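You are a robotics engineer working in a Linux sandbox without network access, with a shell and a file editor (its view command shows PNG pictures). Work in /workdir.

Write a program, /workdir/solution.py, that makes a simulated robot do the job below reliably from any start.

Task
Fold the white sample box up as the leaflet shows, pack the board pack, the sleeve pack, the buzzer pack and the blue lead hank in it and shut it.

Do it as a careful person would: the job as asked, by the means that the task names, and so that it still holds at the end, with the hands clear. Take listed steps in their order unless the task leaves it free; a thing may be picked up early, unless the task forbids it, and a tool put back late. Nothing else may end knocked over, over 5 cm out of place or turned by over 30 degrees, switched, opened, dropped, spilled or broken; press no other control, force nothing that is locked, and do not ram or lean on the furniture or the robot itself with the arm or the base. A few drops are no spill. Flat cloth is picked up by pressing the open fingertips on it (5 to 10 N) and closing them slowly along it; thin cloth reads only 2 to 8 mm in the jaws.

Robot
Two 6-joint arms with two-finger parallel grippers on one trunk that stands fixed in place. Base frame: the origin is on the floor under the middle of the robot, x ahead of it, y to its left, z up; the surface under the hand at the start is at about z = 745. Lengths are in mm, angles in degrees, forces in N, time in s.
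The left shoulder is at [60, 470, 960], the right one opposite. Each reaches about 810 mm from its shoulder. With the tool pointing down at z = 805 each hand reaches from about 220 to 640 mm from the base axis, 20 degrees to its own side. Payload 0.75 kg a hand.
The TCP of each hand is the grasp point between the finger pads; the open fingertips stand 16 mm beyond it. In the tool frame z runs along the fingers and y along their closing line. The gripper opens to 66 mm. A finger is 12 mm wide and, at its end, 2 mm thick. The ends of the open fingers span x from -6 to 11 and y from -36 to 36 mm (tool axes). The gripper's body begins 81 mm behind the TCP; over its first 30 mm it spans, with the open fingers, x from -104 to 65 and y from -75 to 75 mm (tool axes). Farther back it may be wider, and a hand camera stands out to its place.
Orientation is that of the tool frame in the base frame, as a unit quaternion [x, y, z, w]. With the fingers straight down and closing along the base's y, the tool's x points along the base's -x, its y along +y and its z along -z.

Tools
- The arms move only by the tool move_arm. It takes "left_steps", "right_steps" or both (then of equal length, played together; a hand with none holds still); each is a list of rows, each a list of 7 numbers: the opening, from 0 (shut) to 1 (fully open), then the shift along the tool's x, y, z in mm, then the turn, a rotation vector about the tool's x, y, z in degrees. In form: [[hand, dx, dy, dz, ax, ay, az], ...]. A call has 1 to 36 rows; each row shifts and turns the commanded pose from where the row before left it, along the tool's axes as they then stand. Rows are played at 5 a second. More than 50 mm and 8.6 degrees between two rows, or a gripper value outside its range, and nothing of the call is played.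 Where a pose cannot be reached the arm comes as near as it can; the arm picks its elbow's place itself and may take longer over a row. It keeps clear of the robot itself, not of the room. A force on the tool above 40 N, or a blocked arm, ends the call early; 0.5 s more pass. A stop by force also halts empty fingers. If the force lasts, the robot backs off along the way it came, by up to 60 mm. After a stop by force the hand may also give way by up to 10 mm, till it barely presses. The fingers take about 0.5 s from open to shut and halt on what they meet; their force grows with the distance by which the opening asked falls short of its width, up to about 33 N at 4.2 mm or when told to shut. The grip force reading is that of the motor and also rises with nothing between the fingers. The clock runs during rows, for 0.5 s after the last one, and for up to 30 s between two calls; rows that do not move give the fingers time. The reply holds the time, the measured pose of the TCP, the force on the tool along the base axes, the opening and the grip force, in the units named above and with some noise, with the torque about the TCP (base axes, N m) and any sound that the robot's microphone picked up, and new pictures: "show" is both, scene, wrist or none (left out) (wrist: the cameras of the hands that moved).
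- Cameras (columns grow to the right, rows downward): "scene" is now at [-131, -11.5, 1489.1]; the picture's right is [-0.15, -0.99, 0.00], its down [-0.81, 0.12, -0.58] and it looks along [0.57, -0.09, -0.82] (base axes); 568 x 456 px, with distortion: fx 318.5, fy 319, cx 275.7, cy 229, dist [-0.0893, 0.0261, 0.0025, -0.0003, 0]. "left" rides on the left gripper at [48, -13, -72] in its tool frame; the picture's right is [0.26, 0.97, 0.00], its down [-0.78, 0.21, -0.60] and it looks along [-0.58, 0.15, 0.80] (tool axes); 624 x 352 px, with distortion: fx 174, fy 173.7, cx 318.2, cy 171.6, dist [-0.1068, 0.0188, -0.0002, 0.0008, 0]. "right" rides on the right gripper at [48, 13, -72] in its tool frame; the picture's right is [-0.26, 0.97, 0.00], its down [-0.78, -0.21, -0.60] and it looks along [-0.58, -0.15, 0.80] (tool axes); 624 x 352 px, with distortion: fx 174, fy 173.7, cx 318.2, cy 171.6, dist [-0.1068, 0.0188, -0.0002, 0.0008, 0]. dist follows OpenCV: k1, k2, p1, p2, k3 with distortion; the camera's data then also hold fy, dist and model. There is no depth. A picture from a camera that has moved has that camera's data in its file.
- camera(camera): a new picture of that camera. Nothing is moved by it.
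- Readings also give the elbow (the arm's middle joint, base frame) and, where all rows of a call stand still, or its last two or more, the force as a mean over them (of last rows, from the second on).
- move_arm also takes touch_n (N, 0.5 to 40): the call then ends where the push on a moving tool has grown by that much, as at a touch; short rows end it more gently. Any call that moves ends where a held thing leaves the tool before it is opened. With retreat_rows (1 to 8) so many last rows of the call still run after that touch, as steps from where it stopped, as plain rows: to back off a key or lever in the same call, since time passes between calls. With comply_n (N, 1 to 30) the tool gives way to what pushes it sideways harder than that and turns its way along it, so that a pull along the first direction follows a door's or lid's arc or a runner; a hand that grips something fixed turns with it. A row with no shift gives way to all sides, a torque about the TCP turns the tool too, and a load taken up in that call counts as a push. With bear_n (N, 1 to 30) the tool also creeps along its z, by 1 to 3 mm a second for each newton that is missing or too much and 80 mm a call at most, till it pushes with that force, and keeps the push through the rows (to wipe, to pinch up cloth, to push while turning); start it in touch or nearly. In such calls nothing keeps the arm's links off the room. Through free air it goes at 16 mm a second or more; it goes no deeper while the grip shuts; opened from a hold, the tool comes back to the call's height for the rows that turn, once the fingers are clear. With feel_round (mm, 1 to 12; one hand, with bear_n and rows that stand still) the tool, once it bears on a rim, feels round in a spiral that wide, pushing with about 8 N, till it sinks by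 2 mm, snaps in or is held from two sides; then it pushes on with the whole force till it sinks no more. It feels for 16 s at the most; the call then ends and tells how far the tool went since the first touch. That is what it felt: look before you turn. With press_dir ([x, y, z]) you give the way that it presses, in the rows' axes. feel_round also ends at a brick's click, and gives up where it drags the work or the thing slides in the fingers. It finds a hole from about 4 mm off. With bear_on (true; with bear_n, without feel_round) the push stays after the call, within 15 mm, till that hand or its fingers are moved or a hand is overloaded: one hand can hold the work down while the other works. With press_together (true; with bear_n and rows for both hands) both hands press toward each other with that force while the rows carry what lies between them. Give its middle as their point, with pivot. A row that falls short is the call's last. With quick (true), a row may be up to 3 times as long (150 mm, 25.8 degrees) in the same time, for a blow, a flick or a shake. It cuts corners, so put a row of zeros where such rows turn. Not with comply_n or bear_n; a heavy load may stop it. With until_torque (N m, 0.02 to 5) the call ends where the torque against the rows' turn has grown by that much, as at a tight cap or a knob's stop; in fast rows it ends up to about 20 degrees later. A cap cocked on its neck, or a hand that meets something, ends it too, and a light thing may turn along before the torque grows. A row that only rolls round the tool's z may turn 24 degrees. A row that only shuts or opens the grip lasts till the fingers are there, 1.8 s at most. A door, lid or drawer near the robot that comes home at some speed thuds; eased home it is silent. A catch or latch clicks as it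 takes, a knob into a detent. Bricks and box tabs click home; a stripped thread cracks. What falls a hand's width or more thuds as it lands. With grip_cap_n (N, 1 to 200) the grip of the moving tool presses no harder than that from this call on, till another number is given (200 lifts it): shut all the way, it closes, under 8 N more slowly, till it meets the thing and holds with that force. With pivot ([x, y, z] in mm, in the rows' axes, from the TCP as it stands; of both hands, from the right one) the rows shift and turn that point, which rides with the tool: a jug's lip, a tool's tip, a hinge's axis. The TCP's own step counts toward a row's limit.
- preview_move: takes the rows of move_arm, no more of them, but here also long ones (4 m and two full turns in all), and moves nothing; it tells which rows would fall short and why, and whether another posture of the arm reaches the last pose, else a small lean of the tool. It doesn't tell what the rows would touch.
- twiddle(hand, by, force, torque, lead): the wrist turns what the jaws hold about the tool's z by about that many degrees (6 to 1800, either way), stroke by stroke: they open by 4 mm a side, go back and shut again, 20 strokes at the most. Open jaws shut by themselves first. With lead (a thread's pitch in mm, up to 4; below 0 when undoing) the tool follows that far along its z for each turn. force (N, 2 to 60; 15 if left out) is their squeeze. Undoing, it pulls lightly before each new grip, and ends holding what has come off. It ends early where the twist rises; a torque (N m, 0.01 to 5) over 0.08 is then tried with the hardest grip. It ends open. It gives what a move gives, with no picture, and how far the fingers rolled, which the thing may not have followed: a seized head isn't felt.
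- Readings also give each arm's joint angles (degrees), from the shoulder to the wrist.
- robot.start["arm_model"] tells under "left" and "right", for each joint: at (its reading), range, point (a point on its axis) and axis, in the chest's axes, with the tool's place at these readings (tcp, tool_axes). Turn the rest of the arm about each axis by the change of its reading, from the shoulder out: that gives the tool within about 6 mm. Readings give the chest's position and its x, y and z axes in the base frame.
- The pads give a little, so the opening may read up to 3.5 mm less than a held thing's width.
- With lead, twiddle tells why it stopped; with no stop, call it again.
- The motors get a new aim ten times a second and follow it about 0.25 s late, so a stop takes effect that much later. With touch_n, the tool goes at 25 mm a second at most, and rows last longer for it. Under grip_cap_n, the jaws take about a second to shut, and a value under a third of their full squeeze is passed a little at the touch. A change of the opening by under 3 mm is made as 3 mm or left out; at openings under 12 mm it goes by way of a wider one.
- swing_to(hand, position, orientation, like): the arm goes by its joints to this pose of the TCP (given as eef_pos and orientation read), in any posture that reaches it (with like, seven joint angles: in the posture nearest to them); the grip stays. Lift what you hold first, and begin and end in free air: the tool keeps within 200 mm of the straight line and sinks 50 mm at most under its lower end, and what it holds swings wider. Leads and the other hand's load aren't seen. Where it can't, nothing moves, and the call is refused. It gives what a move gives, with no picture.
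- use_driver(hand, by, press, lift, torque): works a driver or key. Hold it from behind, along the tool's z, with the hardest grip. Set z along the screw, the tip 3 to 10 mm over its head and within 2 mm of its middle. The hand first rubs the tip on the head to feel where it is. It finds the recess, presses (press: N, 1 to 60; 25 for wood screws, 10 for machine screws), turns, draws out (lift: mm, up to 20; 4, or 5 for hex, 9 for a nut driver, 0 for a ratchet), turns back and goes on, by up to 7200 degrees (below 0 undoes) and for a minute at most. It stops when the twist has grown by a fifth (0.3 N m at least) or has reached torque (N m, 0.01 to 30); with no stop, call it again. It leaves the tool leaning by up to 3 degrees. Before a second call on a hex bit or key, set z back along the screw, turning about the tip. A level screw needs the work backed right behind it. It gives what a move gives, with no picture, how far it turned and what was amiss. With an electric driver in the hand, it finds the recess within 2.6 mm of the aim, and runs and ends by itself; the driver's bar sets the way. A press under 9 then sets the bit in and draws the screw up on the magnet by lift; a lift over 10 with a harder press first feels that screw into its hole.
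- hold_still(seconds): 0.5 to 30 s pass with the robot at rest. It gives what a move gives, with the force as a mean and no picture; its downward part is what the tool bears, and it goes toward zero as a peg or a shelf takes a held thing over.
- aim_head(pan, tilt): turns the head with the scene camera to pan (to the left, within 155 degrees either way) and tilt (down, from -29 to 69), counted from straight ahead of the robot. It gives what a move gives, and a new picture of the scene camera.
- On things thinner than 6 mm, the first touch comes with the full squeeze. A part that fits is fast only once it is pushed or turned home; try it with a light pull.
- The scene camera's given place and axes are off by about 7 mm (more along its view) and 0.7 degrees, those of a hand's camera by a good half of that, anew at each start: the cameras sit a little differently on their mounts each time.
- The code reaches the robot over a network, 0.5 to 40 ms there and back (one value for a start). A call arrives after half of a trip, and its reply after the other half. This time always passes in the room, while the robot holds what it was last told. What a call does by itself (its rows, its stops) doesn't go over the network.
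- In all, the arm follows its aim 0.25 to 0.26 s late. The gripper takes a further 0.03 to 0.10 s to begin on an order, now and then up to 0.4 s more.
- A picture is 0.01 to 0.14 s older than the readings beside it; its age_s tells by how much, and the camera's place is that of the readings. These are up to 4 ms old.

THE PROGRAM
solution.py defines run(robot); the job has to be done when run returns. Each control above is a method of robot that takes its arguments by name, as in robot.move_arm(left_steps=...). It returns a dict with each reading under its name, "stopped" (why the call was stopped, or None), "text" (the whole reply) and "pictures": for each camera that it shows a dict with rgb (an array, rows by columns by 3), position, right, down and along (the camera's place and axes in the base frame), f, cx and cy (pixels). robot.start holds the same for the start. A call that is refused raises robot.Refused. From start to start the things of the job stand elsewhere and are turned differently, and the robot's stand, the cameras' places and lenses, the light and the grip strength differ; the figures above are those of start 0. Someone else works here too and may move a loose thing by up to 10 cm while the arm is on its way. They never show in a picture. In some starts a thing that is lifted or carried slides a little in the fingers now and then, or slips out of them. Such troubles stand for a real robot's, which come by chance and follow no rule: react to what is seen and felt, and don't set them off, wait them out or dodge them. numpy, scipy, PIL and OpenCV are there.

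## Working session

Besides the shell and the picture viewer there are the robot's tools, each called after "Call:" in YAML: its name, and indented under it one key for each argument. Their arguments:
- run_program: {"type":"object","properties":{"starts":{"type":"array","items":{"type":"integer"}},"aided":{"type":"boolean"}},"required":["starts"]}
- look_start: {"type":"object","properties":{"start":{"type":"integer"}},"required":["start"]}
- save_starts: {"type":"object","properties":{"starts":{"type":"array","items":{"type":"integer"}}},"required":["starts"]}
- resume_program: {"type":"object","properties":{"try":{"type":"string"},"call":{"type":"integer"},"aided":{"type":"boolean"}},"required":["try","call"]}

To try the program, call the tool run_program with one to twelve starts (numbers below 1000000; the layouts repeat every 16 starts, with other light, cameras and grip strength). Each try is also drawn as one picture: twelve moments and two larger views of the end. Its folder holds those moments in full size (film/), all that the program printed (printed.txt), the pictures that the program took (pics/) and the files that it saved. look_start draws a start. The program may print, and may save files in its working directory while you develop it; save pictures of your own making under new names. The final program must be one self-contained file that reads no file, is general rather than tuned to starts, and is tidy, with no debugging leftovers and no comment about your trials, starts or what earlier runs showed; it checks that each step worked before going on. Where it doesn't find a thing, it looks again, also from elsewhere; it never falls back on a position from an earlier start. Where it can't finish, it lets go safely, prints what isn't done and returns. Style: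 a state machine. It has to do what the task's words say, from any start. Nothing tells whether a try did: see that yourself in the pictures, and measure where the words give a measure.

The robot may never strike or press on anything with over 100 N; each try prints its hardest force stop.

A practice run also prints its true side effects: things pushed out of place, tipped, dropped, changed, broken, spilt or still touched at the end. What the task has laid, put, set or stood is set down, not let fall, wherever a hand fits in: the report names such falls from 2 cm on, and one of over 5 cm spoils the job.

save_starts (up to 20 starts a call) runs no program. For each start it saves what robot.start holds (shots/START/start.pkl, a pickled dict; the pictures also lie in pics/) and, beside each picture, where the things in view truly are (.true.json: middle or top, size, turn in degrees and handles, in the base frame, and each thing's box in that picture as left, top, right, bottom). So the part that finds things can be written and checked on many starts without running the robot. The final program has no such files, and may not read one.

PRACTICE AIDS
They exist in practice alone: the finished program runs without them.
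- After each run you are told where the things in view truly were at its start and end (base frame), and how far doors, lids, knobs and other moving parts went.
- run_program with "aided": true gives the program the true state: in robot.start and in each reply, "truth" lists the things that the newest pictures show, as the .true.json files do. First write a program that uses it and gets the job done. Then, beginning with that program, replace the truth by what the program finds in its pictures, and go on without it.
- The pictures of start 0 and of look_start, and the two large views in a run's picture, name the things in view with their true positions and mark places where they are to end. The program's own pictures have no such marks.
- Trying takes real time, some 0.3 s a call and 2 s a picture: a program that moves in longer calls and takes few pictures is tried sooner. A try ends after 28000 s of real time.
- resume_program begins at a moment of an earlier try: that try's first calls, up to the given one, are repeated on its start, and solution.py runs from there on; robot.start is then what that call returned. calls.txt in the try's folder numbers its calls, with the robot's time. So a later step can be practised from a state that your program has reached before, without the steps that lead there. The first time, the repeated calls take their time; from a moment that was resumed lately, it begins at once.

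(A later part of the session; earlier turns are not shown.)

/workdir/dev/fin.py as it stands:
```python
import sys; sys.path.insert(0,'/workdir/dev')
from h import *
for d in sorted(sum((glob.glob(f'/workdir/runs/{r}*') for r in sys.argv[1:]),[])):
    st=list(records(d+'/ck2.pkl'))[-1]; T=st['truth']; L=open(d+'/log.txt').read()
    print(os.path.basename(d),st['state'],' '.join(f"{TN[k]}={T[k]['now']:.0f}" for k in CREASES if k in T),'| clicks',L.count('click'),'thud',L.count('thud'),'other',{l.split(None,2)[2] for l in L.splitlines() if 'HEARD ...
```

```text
truly, at the start (base frame, mm): white sample box middle [408.0, 213.0, 746.0], turned 19.0 degrees; board pack middle [346.0, -65.0, 755.0], turned 40.0 degrees; white sample box inside top [407.0, 214.0, 748.0], turned 19.0 degrees; sleeve pack middle [315.0, -219.0, 754.0], turned 60.0 degrees; buzzer pack middle [470.0, -30.0, 754.0], turned -132.0 degrees; blue lead hank middle [409.0, -230.0, 755.0], turned -105.0 degrees; white sample box left side middle [301.0, 176.0, 746.0], turned to -0.0 degrees (shut 90.0, open 0.0); white sample box left front ear middle [336.0, 77.0, 746.0], turned to -0.0 degrees (shut 90.0, open 0.0); white sample box front wall middle [441.0, 113.0, 746.0], turned to -0.0 degrees (shut 90.0, open 0.0); white sample box left back ear middle [268.0, 275.0, 746.0], turned to 0.0 degrees (shut 90.0, open 0.0); white sample box wall top middle [451.0, 86.0, 746.0], turned to -0.0 degrees (shut 90.0, open 0.0); white sample box inner wall middle [460.0, 59.0, 746.0], turned to -0.0 degrees (shut 90.0, open 0.0); white sample box back wall middle [374.0, 312.0, 746.0], turned to -0.0 degrees (shut 90.0, open 0.0); white sample box right side middle [514.0, 249.0, 746.0], turned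 to -0.0 degrees (shut 90.0, open 0.0); white sample box right front ear middle [548.0, 149.0, 746.0], turned to -0.0 degrees (shut 90.0, open 0.0); white sample box left lid wing middle [244.0, 376.0, 746.0], turned to 0.0 degrees (shut 90.0, open 0.0)
truly, at the end (base frame, mm): white sample box middle [377.0, -21.0, 746.0], turned 0.0 degrees; board pack middle [411.0, 13.0, 758.0], turned 0.0 degrees; white sample box inside top [377.0, -19.0, 748.0], turned 0.0 degrees; sleeve pack middle [341.0, 8.0, 757.0], turned 0.0 degrees; buzzer pack middle [418.0, -48.0, 757.0], turned 180.0 degrees; blue lead hank middle [346.0, -44.0, 758.0], turned 180.0 degrees; white sample box wall top middle [377.0, -97.0, 798.0], turned to 76.7 degrees (shut 90.0, open 0.0); white sample box left front ear middle [319.0, -96.0, 772.0], turned to 89.6 degrees (shut 90.0, open 0.0); white sample box front wall middle [377.0, -100.0, 772.0], turned to 89.6 degrees (shut 90.0, open 0.0); white sample box inner wall middle [377.0, -93.0, 774.0], turned to 102.3 degrees (shut 90.0, open 0.0); leaflet middle [666.0, 284.0, 878.0], turned -83.0 degrees; white sample box left back ear middle [320.0, 55.0, 772.0], turned to 89.5 degrees (shut 90.0, open 0.0); white sample box back wall middle [378.0, 59.0, 772.0], turned to 87.6 degrees (shut 90.0, open 0.0)
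truly, parts that move: white sample box left side turns from 90 (shut) to 0 (open) degrees: -0 at the start, -0 to 151.7 on the way, 89.9 at the end; white sample box left front ear turns from 90 (shut) to 0 (open) degrees: -0 at the start, -42.3 to 141.8 on the way, 89.6 at the end; white sample box front wall turns from 90 (shut) to 0 (open) degrees: -0 at the start, -3.6 to 90.5 on the way, 89.6 at the end; white sample box left back ear turns from 90 (shut) to 0 (open) degrees: 0 at the start, -42.7 to 144.8 on the way, 89.5 at the end; white sample box wall top turns from 90 (shut) to 0 (open) degrees: -0 at the start, -0.2 to 86 on the way, 76.7 at the end; white sample box inner wall turns from 90 (shut) to 0 (open) degrees: -0 at the start, -0 to 110.6 on the way, 102.3 at the end; white sample box back wall turns from 90 (shut) to 0 (open) degrees: -0 at the start, -0.7 to 90.5 on the way, 87.6 at the end; white sample box right side turns from 90 (shut) to 0 (open) degrees: -0 at the start, -0 to 151.9 on the way, 89.8 at the end
ended at finished t 832 calls 326 real 538

start 131: the program ran to its end; ended at 828 s after 326 calls; force stops 0; side effects: none; picture: runs/067_start131/film.png
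truly, at the start (base frame, mm): white sample box middle [496.0, 202.0, 746.0], turned -4.0 degrees; board pack middle [576.0, -38.0, 755.0], turned -151.0 degrees; white sample box inside top [496.0, 203.0, 748.0], turned -4.0 degrees; sleeve pack middle [391.0, -178.0, 754.0], turned 65.0 degrees; buzzer pack middle [554.0, -271.0, 754.0], turned 6.0 degrees; blue lead hank middle [474.0, -107.0, 755.0], turned 128.0 degrees; white sample box left front ear middle [377.0, 105.0, 746.0], turned to -0.0 degrees (shut 90.0, open 0.0); white sample box inner wall middle [484.0, 40.0, 746.0], turned to -0.0 degrees (shut 90.0, open 0.0); white sample box left side middle [384.0, 210.0, 746.0], turned to -0.0 degrees (shut 90.0, open 0.0); white sample box wall top middle [486.0, 68.0, 746.0], turned to -0.0 degrees (shut 90.0, open 0.0); white sample box front wall middle [488.0, 97.0, 746.0], turned to -0.0 degrees (shut 90.0, open 0.0); white sample box left back ear middle [392.0, 314.0, 746.0], turned to 0.0 degrees (shut 90.0, open 0.0); white sample box right front ear middle [600.0, 89.0, 746.0], turned to -0.0 degrees (shut 90.0, open 0.0)
truly, at the end (base frame, mm): white sample box middle [405.0, -22.0, 746.0], turned -2.0 degrees; board pack middle [437.0, 10.0, 758.0], turned 179.0 degrees; white sample box inside top [405.0, -20.0, 748.0], turned -2.0 degrees; sleeve pack middle [365.0, 11.0, 757.0], turned -2.0 degrees; buzzer pack middle [441.0, -47.0, 757.0], turned 0.0 degrees; white sample box wall top middle [402.0, -98.0, 798.0], turned to 76.4 degrees (shut 90.0, open 0.0); white sample box left front ear middle [345.0, -96.0, 772.0], turned to 89.6 degrees (shut 90.0, open 0.0); white sample box front wall middle [402.0, -101.0, 772.0], turned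 to 89.6 degrees (shut 90.0, open 0.0); white sample box inner wall middle [402.0, -94.0, 774.0], turned to 102.6 degrees (shut 90.0, open 0.0); white sample box left back ear middle [349.0, 56.0, 772.0], turned to 89.5 degrees (shut 90.0, open 0.0); white sample box back wall middle [407.0, 58.0, 772.0], turned to 87.6 degrees (shut 90.0, open 0.0)
truly, parts that move: white sample box left front ear turns from 90 (shut) to 0 (open) degrees: -0 at the start, -50.5 to 140.9 on the way, 89.6 at the end; white sample box inner wall turns from 90 (shut) to 0 (open) degrees: -0 at the start, -0 to 117.7 on the way, 102.6 at the end; white sample box left side turns from 90 (shut) to 0 (open) degrees: -0 at the start, -0 to 152.3 on the way, 89.9 at the end; white sample box wall top turns from 90 (shut) to 0 (open) degrees: -0 at the start, -0.2 to 85.5 on the way, 76.4 at the end; white sample box front wall turns from 90 (shut) to 0 (open) degrees: -0 at the start, -2.6 to 90.4 on the way, 89.6 at the end; white sample box left back ear turns from 90 (shut) to 0 (open) degrees: 0 at the start, -50.4 to 144.2 on the way, 89.5 at the end; white sample box right front ear turns from 90 (shut) to 0 (open) degrees: -0 at the start, -33.4 to 148 on the way, 89.6 at the end; white sample box left lid wing turns from 90 (shut) to 0 (open) degrees: 0 at the start, 0 to 147.1 on the way, 88 at the end
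ended at finished t 828 calls 326 real 535

start 135: the program ran to its end; ended at 858 s after 338 calls; force stops 1, the hardest at 40 N; side effects: none; picture: runs/067_start135/film.png
truly, at the start (base frame, mm): white sample box middle [449.0, 90.0, 746.0], turned -29.0 degrees; board pack middle [576.0, -375.0, 755.0], turned 55.0 degrees; white sample box inside top [450.0, 92.0, 748.0], turned -29.0 degrees; sleeve pack middle [345.0, -306.0, 754.0], turned 106.0 degrees; buzzer pack middle [543.0, -116.0, 754.0], turned 150.0 degrees; blue lead hank middle [551.0, -270.0, 755.0], turned -45.0 degrees; white sample box left front ear middle [300.0, 54.0, 746.0], turned to -0.0 degrees (shut 90.0, open 0.0); white sample box front wall middle [398.0, -1.0, 746.0], turned to -0.0 degrees (shut 90.0, open 0.0); white sample box wall top middle [384.0, -26.0, 746.0], turned to -0.0 degrees (shut 90.0, open 0.0); white sample box left side middle [351.0, 145.0, 746.0], turned to -0.0 degrees (shut 90.0, open 0.0); white sample box inner wall middle [370.0, -51.0, 746.0], turned to -0.0 degrees (shut 90.0, open 0.0); white sample box right front ear middle [495.0, -56.0, 746.0], turned to -0.0 degrees (shut 90.0, open 0.0); white sample box left back ear middle [403.0, 236.0, 746.0], turned to 0.0 degrees (shut 90.0, open 0.0); white sample box right side middle [547.0, 35.0, 746.0], turned to 0.0 degrees (shut 90.0, open 0.0); white sample box back wall middle [501.0, 182.0, 746.0], turned to -0.0 degrees (shut 90.0, open 0.0); white sample box right back ear middle [598.0, 126.0, 746.0], turned to 0.0 degrees (shut 90.0, open 0.0)
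truly, at the end (base frame, mm): white sample box middle [380.0, -26.0, 746.0], turned -1.0 degrees; white sample box inside top [380.0, -24.0, 748.0], turned -1.0 degrees; sleeve pack middle [345.0, 8.0, 757.0], turned 180.0 degrees; white sample box wall top middle [378.0, -102.0, 798.0], turned to 80.6 degrees (shut 90.0, open 0.0); white sample box left front ear middle [321.0, -101.0, 772.0], turned to 89.6 degrees (shut 90.0, open 0.0); white sample box front wall middle [378.0, -105.0, 772.0], turned to 89.5 degrees (shut 90.0, open 0.0); white sample box inner wall middle [378.0, -98.0, 773.0], turned to 98.5 degrees (shut 90.0, open 0.0); white sample box left back ear middle [323.0, 51.0, 772.0], turned to 89.5 degrees (shut 90.0, open 0.0); white sample box back wall middle [381.0, 54.0, 772.0], turned to 88.6 degrees (shut 90.0, open 0.0)
truly, parts that move: white sample box left front ear turns from 90 (shut) to 0 (open) degrees: -0 at the start, -58.3 to 142.7 on the way, 89.6 at the end; white sample box front wall turns from 90 (shut) to 0 (open) degrees: -0 at the start, -2.4 to 90.6 on the way, 89.5 at the end; white sample box wall top turns from 90 (shut) to 0 (open) degrees: -0 at the start, -0.2 to 97.2 on the way, 80.6 at the end; white sample box left side turns from 90 (shut) to 0 (open) degrees: -0 at the start, -0 to 154.6 on the way, 89.4 at the end; white sample box inner wall turns from 90 (shut) to 0 (open) degrees: -0 at the start, -0.1 to 109.7 on the way, 98.5 at the end; white sample box right front ear turns from 90 (shut) to 0 (open) degrees: -0 at the start, -48.5 to 148.1 on the way, 89.6 at the end; white sample box left back ear turns from 90 (shut) to 0 (open) degrees: 0 at the start, -58.2 to 142.7 on the way, 89.5 at the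 end; white sample box right side turns from 90 (shut) to 0 (open) degrees: 0 at the start, 0 to 151.7 on the way, 89.7 at the end
TROUBLE in roll call 171: a move ended early: stopped in row 3 (right hand): the force on the tool passed its limit at 40 N (the readings are from after the stop); the commanded pose is now the measured one [1499, 824, 818]
ended at finished t 858 calls 338 real 544

start 139: the program ran to its end; ended at 834 s after 327 calls; force stops 0; side effects: none; picture: runs/067_start139/film.png
truly, at the start (base frame, mm): white sample box middle [311.0, 161.0, 746.0], turned -6.0 degrees; board pack middle [300.0, -140.0, 755.0], turned -152.0 degrees; white sample box inside top [311.0, 163.0, 748.0], turned -6.0 degrees; sleeve pack middle [296.0, -253.0, 754.0], turned -88.0 degrees; buzzer pack middle [500.0, -17.0, 754.0], turned 178.0 degrees; blue lead hank middle [473.0, -139.0, 755.0], turned -177.0 degrees; white sample box front wall middle [300.0, 57.0, 746.0], turned to -0.0 degrees (shut 90.0, open 0.0); white sample box right side middle [422.0, 149.0, 746.0], turned to -0.0 degrees (shut 90.0, open 0.0); white sample box wall top middle [297.0, 28.0, 746.0], turned to -0.0 degrees (shut 90.0, open 0.0); white sample box back wall middle [322.0, 265.0, 746.0], turned to -0.0 degrees (shut 90.0, open 0.0); white sample box right front ear middle [411.0, 45.0, 746.0], turned to -0.0 degrees (shut 90.0, open 0.0); white sample box left side middle [199.0, 173.0, 746.0], turned to -0.0 degrees (shut 90.0, open 0.0); white sample box inner wall middle [294.0, 0.0, 746.0], turned to -0.0 degrees (shut 90.0, open 0.0); white sample box right back ear middle [433.0, 253.0, 746.0], turned to 0.0 degrees (shut 90.0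, open 0.0); white sample box left front ear middle [188.0, 69.0, 746.0], turned to -0.0 degrees (shut 90.0, open 0.0); white sample box left back ear middle [210.0, 277.0, 746.0], turned to 0.0 degrees (shut 90.0, open 0.0)
truly, at the end (base frame, mm): white sample box middle [374.0, -26.0, 746.0], turned -2.0 degrees; board pack middle [410.0, 6.0, 758.0], turned 177.0 degrees; white sample box inside top [374.0, -24.0, 748.0], turned -2.0 degrees; sleeve pack middle [339.0, 8.0, 757.0], turned -3.0 degrees; buzzer pack middle [414.0, -50.0, 757.0], turned 178.0 degrees; blue lead hank middle [342.0, -48.0, 758.0], turned 178.0 degrees; white sample box wall top middle [371.0, -102.0, 798.0], turned to 77.1 degrees (shut 90.0, open 0.0); white sample box left front ear middle [314.0, -100.0, 772.0], turned to 89.6 degrees (shut 90.0, open 0.0); white sample box front wall middle [371.0, -105.0, 772.0], turned to 89.6 degrees (shut 90.0, open 0.0); white sample box inner wall middle [371.0, -98.0, 774.0], turned to 101.9 degrees (shut 90.0, open 0.0); white sample box left back ear middle [318.0, 52.0, 772.0], turned to 89.4 degrees (shut 90.0, open 0.0); white sample box back wall middle [376.0, 54.0, 772.0], turned to 87.6 degrees (shut 90.0, open 0.0)
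truly, parts that move: white sample box front wall turns from 90 (shut) to 0 (open) degrees: -0 at the start, -1.9 to 90 on the way, 89.6 at the end; white sample box right side turns from 90 (shut) to 0 (open) degrees: -0 at the start, -0 to 150.1 on the way, 89.8 at the end; white sample box wall top turns from 90 (shut) to 0 (open) degrees: -0 at the start, -0.2 to 88.4 on the way, 77.1 at the end; white sample box back wall turns from 90 (shut) to 0 (open) degrees: -0 at the start, -1.2 to 90.5 on the way, 87.6 at the end; white sample box right front ear turns from 90 (shut) to 0 (open) degrees: -0 at the start, -42.2 to 148.1 on the way, 89.6 at the end; white sample box left side turns from 90 (shut) to 0 (open) degrees: -0 at the start, -0 to 154.3 on the way, 89.6 at the end; white sample box inner wall turns from 90 (shut) to 0 (open) degrees: -0 at the start, -0.1 to 109.7 on the way, 101.9 at the end; white sample box right back ear turns from 90 (shut) to 0 (open) degrees: 0 at the start, -42.2 to 147.8 on the way, 89.5 at the end
ended at finished t 834 calls 327 real 537

start 140: the program ran to its end; ended at 835 s after 324 calls; force stops 0; side effects: none; picture: runs/067_start140/film.png
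truly, at the start (base frame, mm): white sample box middle [400.0, 238.0, 746.0], turned -30.0 degrees; board pack middle [374.0, -273.0, 755.0], turned -55.0 degrees; white sample box inside top [401.0, 239.0, 748.0], turned -30.0 degrees; sleeve pack middle [303.0, -136.0, 754.0], turned 107.0 degrees; buzzer pack middle [630.0, -167.0, 754.0], turned 74.0 degrees; blue lead hank middle [383.0, -21.0, 755.0], turned 103.0 degrees; white sample box inner wall middle [318.0, 98.0, 746.0], turned to -0.0 degrees (shut 90.0, open 0.0); white sample box wall top middle [332.0, 122.0, 746.0], turned to -0.0 degrees (shut 90.0, open 0.0); white sample box left front ear middle [250.0, 204.0, 746.0], turned to -0.0 degrees (shut 90.0, open 0.0); white sample box front wall middle [347.0, 147.0, 746.0], turned to -0.0 degrees (shut 90.0, open 0.0); white sample box right front ear middle [444.0, 90.0, 746.0], turned to -0.0 degrees (shut 90.0, open 0.0); white sample box left side middle [303.0, 294.0, 746.0], turned to -0.0 degrees (shut 90.0, open 0.0); white sample box right side middle [497.0, 181.0, 746.0], turned to 0.0 degrees (shut 90.0, open 0.0); white sample box left back ear middle [356.0, 384.0, 746.0], turned to 0.0 degrees (shut 90.0, open 0.0); white sample box back wall middle [453.0, 328.0, 746.0], turned to -0.0 degrees (shut 90.0, open 0.0)
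truly, at the end (base frame, mm): white sample box middle [380.0, -22.0, 746.0], turned 0.0 degrees; board pack middle [417.0, 9.0, 758.0], turned 0.0 degrees; white sample box inside top [380.0, -20.0, 748.0], turned 0.0 degrees; sleeve pack middle [346.0, 6.0, 757.0], turned 180.0 degrees; blue lead hank middle [348.0, -47.0, 758.0], turned -180.0 degrees; white sample box wall top middle [379.0, -98.0, 798.0], turned to 76.6 degrees (shut 90.0, open 0.0); white sample box left front ear middle [322.0, -97.0, 772.0], turned to 89.6 degrees (shut 90.0, open 0.0); white sample box front wall middle [379.0, -101.0, 772.0], turned to 89.6 degrees (shut 90.0, open 0.0); white sample box inner wall middle [379.0, -94.0, 774.0], turned to 102.4 degrees (shut 90.0, open 0.0); white sample box right front ear middle [437.0, -98.0, 772.0], turned to 89.6 degrees (shut 90.0, open 0.0); white sample box left back ear middle [322.0, 55.0, 772.0], turned to 89.5 degrees (shut 90.0, open 0.0); white sample box back wall middle [380.0, 58.0, 772.0], turned to 87.6 degrees (shut 90.0, open 0.0)
truly, parts that move: white sample box inner wall turns from 90 (shut) to 0 (open) degrees: -0 at the start, -0 to 111.8 on the way, 102.4 at the end; white sample box wall top turns from 90 (shut) to 0 (open) degrees: -0 at the start, -0.2 to 89.3 on the way, 76.6 at the end; white sample box left front ear turns from 90 (shut) to 0 (open) degrees: -0 at the start, -55.2 to 140.9 on the way, 89.6 at the end; white sample box front wall turns from 90 (shut) to 0 (open) degrees: -0 at the start, -5 to 90.3 on the way, 89.6 at the end; white sample box right front ear turns from 90 (shut) to 0 (open) degrees: -0 at the start, -41.3 to 147.5 on the way, 89.6 at the end; white sample box left side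 turns from 90 (shut) to 0 (open) degrees: -0 at the start, -0 to 153.6 on the way, 90.1 at the end; white sample box right side turns from 90 (shut) to 0 (open) degrees: 0 at the start, 0 to 149.8 on the way, 89.8 at the end; white sample box left back ear turns from 90 (shut) to 0 (open) degrees: 0 at the start, -55.1 to 143.8 on the way, 89.5 at the end
ended at finished t 835 calls 324 real 533

start 146: the program ran to its end; ended at 849 s after 337 calls; force stops 0; side effects: none; picture: runs/067_start146/film.png
truly, at the start (base frame, mm): white sample box middle [463.0, 227.0, 746.0], turned 8.0 degrees; board pack middle [607.0, -44.0, 755.0], turned -72.0 degrees; white sample box inside top [463.0, 229.0, 748.0], turned 8.0 degrees; sleeve pack middle [318.0, -6.0, 754.0], turned -167.0 degrees; buzzer pack middle [394.0, -221.0, 754.0], turned 146.0 degrees; blue lead hank middle [426.0, -139.0, 755.0], turned -144.0 degrees; white sample box left front ear middle [366.0, 107.0, 746.0], turned to -0.0 degrees (shut 90.0, open 0.0); white sample box left side middle [352.0, 211.0, 746.0], turned to 0.0 degrees (shut 90.0, open 0.0); white sample box front wall middle [477.0, 123.0, 746.0], turned to -0.0 degrees (shut 90.0, open 0.0); white sample box wall top middle [481.0, 94.0, 746.0], turned to -0.0 degrees (shut 90.0, open 0.0); white sample box inner wall middle [485.0, 66.0, 746.0], turned to -0.0 degrees (shut 90.0, open 0.0); white sample box left back ear middle [338.0, 315.0, 746.0], turned to 0.0 degrees (shut 90.0, open 0.0); white sample box back wall middle [448.0, 331.0, 746.0], turned to -0.0 degrees (shut 90.0, open 0.0); white sample box right front ear middle [588.0, 138.0, 746.0], turned to -0.0 degrees (shut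 90.0, open 0.0); white sample box right side middle [574.0, 242.0, 746.0], turned to 0.0 degrees (shut 90.0, open 0.0); white sample box left lid wing middle [334.0, 418.0, 746.0], turned to 0.0 degrees (shut 90.0, open 0.0)
truly, at the end (base frame, mm): white sample box middle [378.0, -20.0, 746.0], turned 0.0 degrees; board pack middle [413.0, 14.0, 758.0], turned -1.0 degrees; white sample box inside top [378.0, -18.0, 748.0], turned 0.0 degrees; sleeve pack middle [343.0, 11.0, 757.0], turned 180.0 degrees; buzzer pack middle [419.0, -48.0, 757.0], turned -179.0 degrees; blue lead hank middle [347.0, -48.0, 758.0], turned -180.0 degrees; white sample box wall top middle [378.0, -96.0, 798.0], turned to 77.5 degrees (shut 90.0, open 0.0); white sample box left front ear middle [321.0, -95.0, 772.0], turned to 89.6 degrees (shut 90.0, open 0.0); white sample box front wall middle [378.0, -99.0, 772.0], turned to 89.6 degrees (shut 90.0, open 0.0); white sample box inner wall middle [378.0, -92.0, 774.0], turned to 101.5 degrees (shut 90.0, open 0.0); white sample box left back ear middle [320.0, 56.0, 772.0], turned to 89.5 degrees (shut 90.0, open 0.0); white sample box back wall middle [378.0, 60.0, 772.0], turned to 88.0 degrees (shut 90.0, open 0.0)
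truly, parts that move: white sample box left front ear turns from 90 (shut) to 0 (open) degrees: -0 at the start, -58.7 to 141.3 on the way, 89.6 at the end; white sample box left side turns from 90 (shut) to 0 (open) degrees: 0 at the start, 0 to 154.7 on the way, 89.9 at the end; white sample box front wall turns from 90 (shut) to 0 (open) degrees: -0 at the start, -3.5 to 90.3 on the way, 89.6 at the end; white sample box wall top turns from 90 (shut) to 0 (open) degrees: -0 at the start, -0.2 to 92.7 on the way, 77.5 at the end; white sample box inner wall turns from 90 (shut) to 0 (open) degrees: -0 at the start, -0 to 109.9 on the way, 101.5 at the end; white sample box left back ear turns from 90 (shut) to 0 (open) degrees: 0 at the start, -58.7 to 144.8 on the way, 89.5 at the end; white sample box back wall turns from 90 (shut) to 0 (open) degrees: -0 at the start, -0.7 to 90.5 on the way, 88 at the end; white sample box right front ear turns from 90 (shut) to 0 (open) degrees: -0 at the start, -55.3 to 148.3 on the way, 89.6 at the end
ended at finished t 849 calls 337 real 537
```

```bash
cd /workdir && ls && ls runs | tail -5 && python3 dev/fin.py 067 && wc -l src/* && head -c 600 solution.py
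```

```text
__pycache__
build.py
dev
dry.py
mont.py
pics
runs
shots
show.py
solution.py
src
src_old
start0
v
067_start131
067_start135
067_start139
067_start140
067_start146
067_start112 finished fw=90 top=77 in=102 bw=88 lid=94 flap=86 rs=90 rbe=90 rfe=90 rw=88 ls=90 lbe=89 lfe=90 lw=89 | clicks 2 thud 0 other set()
067_start113 finished fw=90 top=77 in=102 bw=88 lid=94 flap=86 rs=90 rbe=90 rfe=90 rw=88 ls=90 lbe=90 lfe=90 lw=89 | clicks 2 thud 0 other set()
067_start114 finished fw=90 top=77 in=102 bw=88 lid=94 flap=85 rs=90 rbe=90 rfe=90 rw=88 ls=90 lbe=90 lfe=90 lw=89 | clicks 2 thud 0 other set()
067_start115 finished fw=90 top=78 in=101 bw=89 lid=92 flap=88 rs=90 rbe=90 rfe=90 rw=88 ls=89 lbe=90 lfe=90 lw=88 | clicks 2 thud 0 other set()
067_start124 finished fw=90 top=75 in=104 bw=88 lid=94 flap=86 rs=90 rbe=89 rfe=90 rw=88 ls=90 lbe=90 lfe=90 lw=88 | clicks 2 thud 0 other set()
067_start125 finished fw=90 top=77 in=102 bw=88 lid=94 flap=86 rs=90 rbe=90 rfe=90 rw=88 ls=90 lbe=90 lfe=90 lw=88 | clicks 2 thud 0 other set()
067_start126 finished fw=90 top=77 in=102 bw=88 lid=94 flap=86 rs=90 rbe=90 rfe=90 rw=88 ls=90 lbe=90 lfe=90 lw=88 | clicks 2 thud 0 other set()
067_start131 finished fw=90 top=76 in=103 bw=88 lid=94 flap=86 rs=90 rbe=89 rfe=90 rw=88 ls=90 lbe=90 lfe=90 lw=88 | clicks 2 thud 0 other set()
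067_start135 finished fw=90 top=81 in=98 bw=89 lid=93 flap=87 rs=90 rbe=90 rfe=90 rw=88 ls=89 lbe=90 lfe=90 lw=88 | clicks 2 thud 0 other set()
067_start139 finished fw=90 top=77 in=102 bw=88 lid=94 flap=86 rs=90 rbe=90 rfe=90 rw=88 ls=90 lbe=89 lfe=90 lw=89 | clicks 2 thud 0 other set()
067_start140 finished fw=90 top=77 in=102 bw=88 lid=94 flap=86 rs=90 rbe=90 rfe=90 rw=88 ls=90 lbe=90 lfe=90 lw=89 | clicks 2 thud 0 other set()
067_start146 finished fw=90 top=78 in=102 bw=88 lid=94 flap=85 rs=90 rbe=90 rfe=90 rw=88 ls=90 lbe=90 lfe=90 lw=88 | clicks 2 thud 0 other set()
  117 src/a_base.py
  497 src/b_model.py
  226 src/c_motion.py
  252 src/d_bench.py
  639 src/e_job.py
    5 src/head.txt
   43 src/z_run.py
 1779 total
import sys; sys.path.insert(0,'/workdir/dev')
from h import *
WATCH[:]=['front','top','inner','back','lid','flap','left side','right side']
def run(robot): drive(robot,troubles=3)
```

```bash
cd /workdir && grep -n "def \|^class " src/e_job* | head -100
```

```text
17:def angles_of(crease, *angles):
28:class Pinch:
33:    def __init__(self, bench, s):
40:    def free_roll(self, lean):
49:    def tip(self, gap):
52:    def way(self, inset, height, roll, gap, asked=None, down=0, inward=0):
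59:    def follow(self, inset):
65:    def stroke(self, angle, squeeze, down, inward):
84:    def fold_over(self):
99:def leaning(angle):
104:class Job(Bench):
107:    def __init__(self, robot):
112:    def work_x(self):
116:    def lid_slope(self):
120:    def survey(self):
126:    def calibrate(self):
139:    def clear(self):
158:    def raise_side(self, s):
175:    def side_room(self, s):
180:    def x_for_side(self, s):
185:    def sides(self):
203:    def hold_side(self):
212:    def at_front(self, pitch=0.0, height=20, opening=None):
215:    def hold_front(self):
224:    def pin(self):
233:    def release(self, arm):
238:    def bring(self, arm, x, y):
248:    def tipped(self, pitch):
261:    def push_over(self, s):
265:        def way(angle, force=0.0, toward=None):
279:    def square(self):
294:    def fold_ear(self, s, e):
298:        def way(angle, height=28, opening=None):
303:        def felt(angle, height, opening):
330:    def ears(self):
341:    def see_front(self, expected):
346:    def front(self):
368:    def astride(self, upper, lower, forward=0.0, down=0.0):
375:    def roll(self):
385:        def way(angle, radius, lean, opening):
412:    def slide_home(self, x):
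424:    def lock(self):
442:    def at_flap(self, off=0.0, pitch=0.0, opening=None, push=0.0, **angles):
445:    def back(self):
476:    def fold_wing(self, s):
481:        def way(angle, off=0.0, opening=None):
503:    def wings(self):
510:    def flap(self):
534:    def berth(self, pack):
543:    def in_box_frame(self, spot):
546:    def stow(self, pack):
568:    def fallen_in(self, pack):
578:    def fill(self):
592:    def behind_lid(self, back, lid, on_lid=0.0, on_wall=0.0, off=0.0):
603:    def shut(self):
635:    def inspect(self):
```

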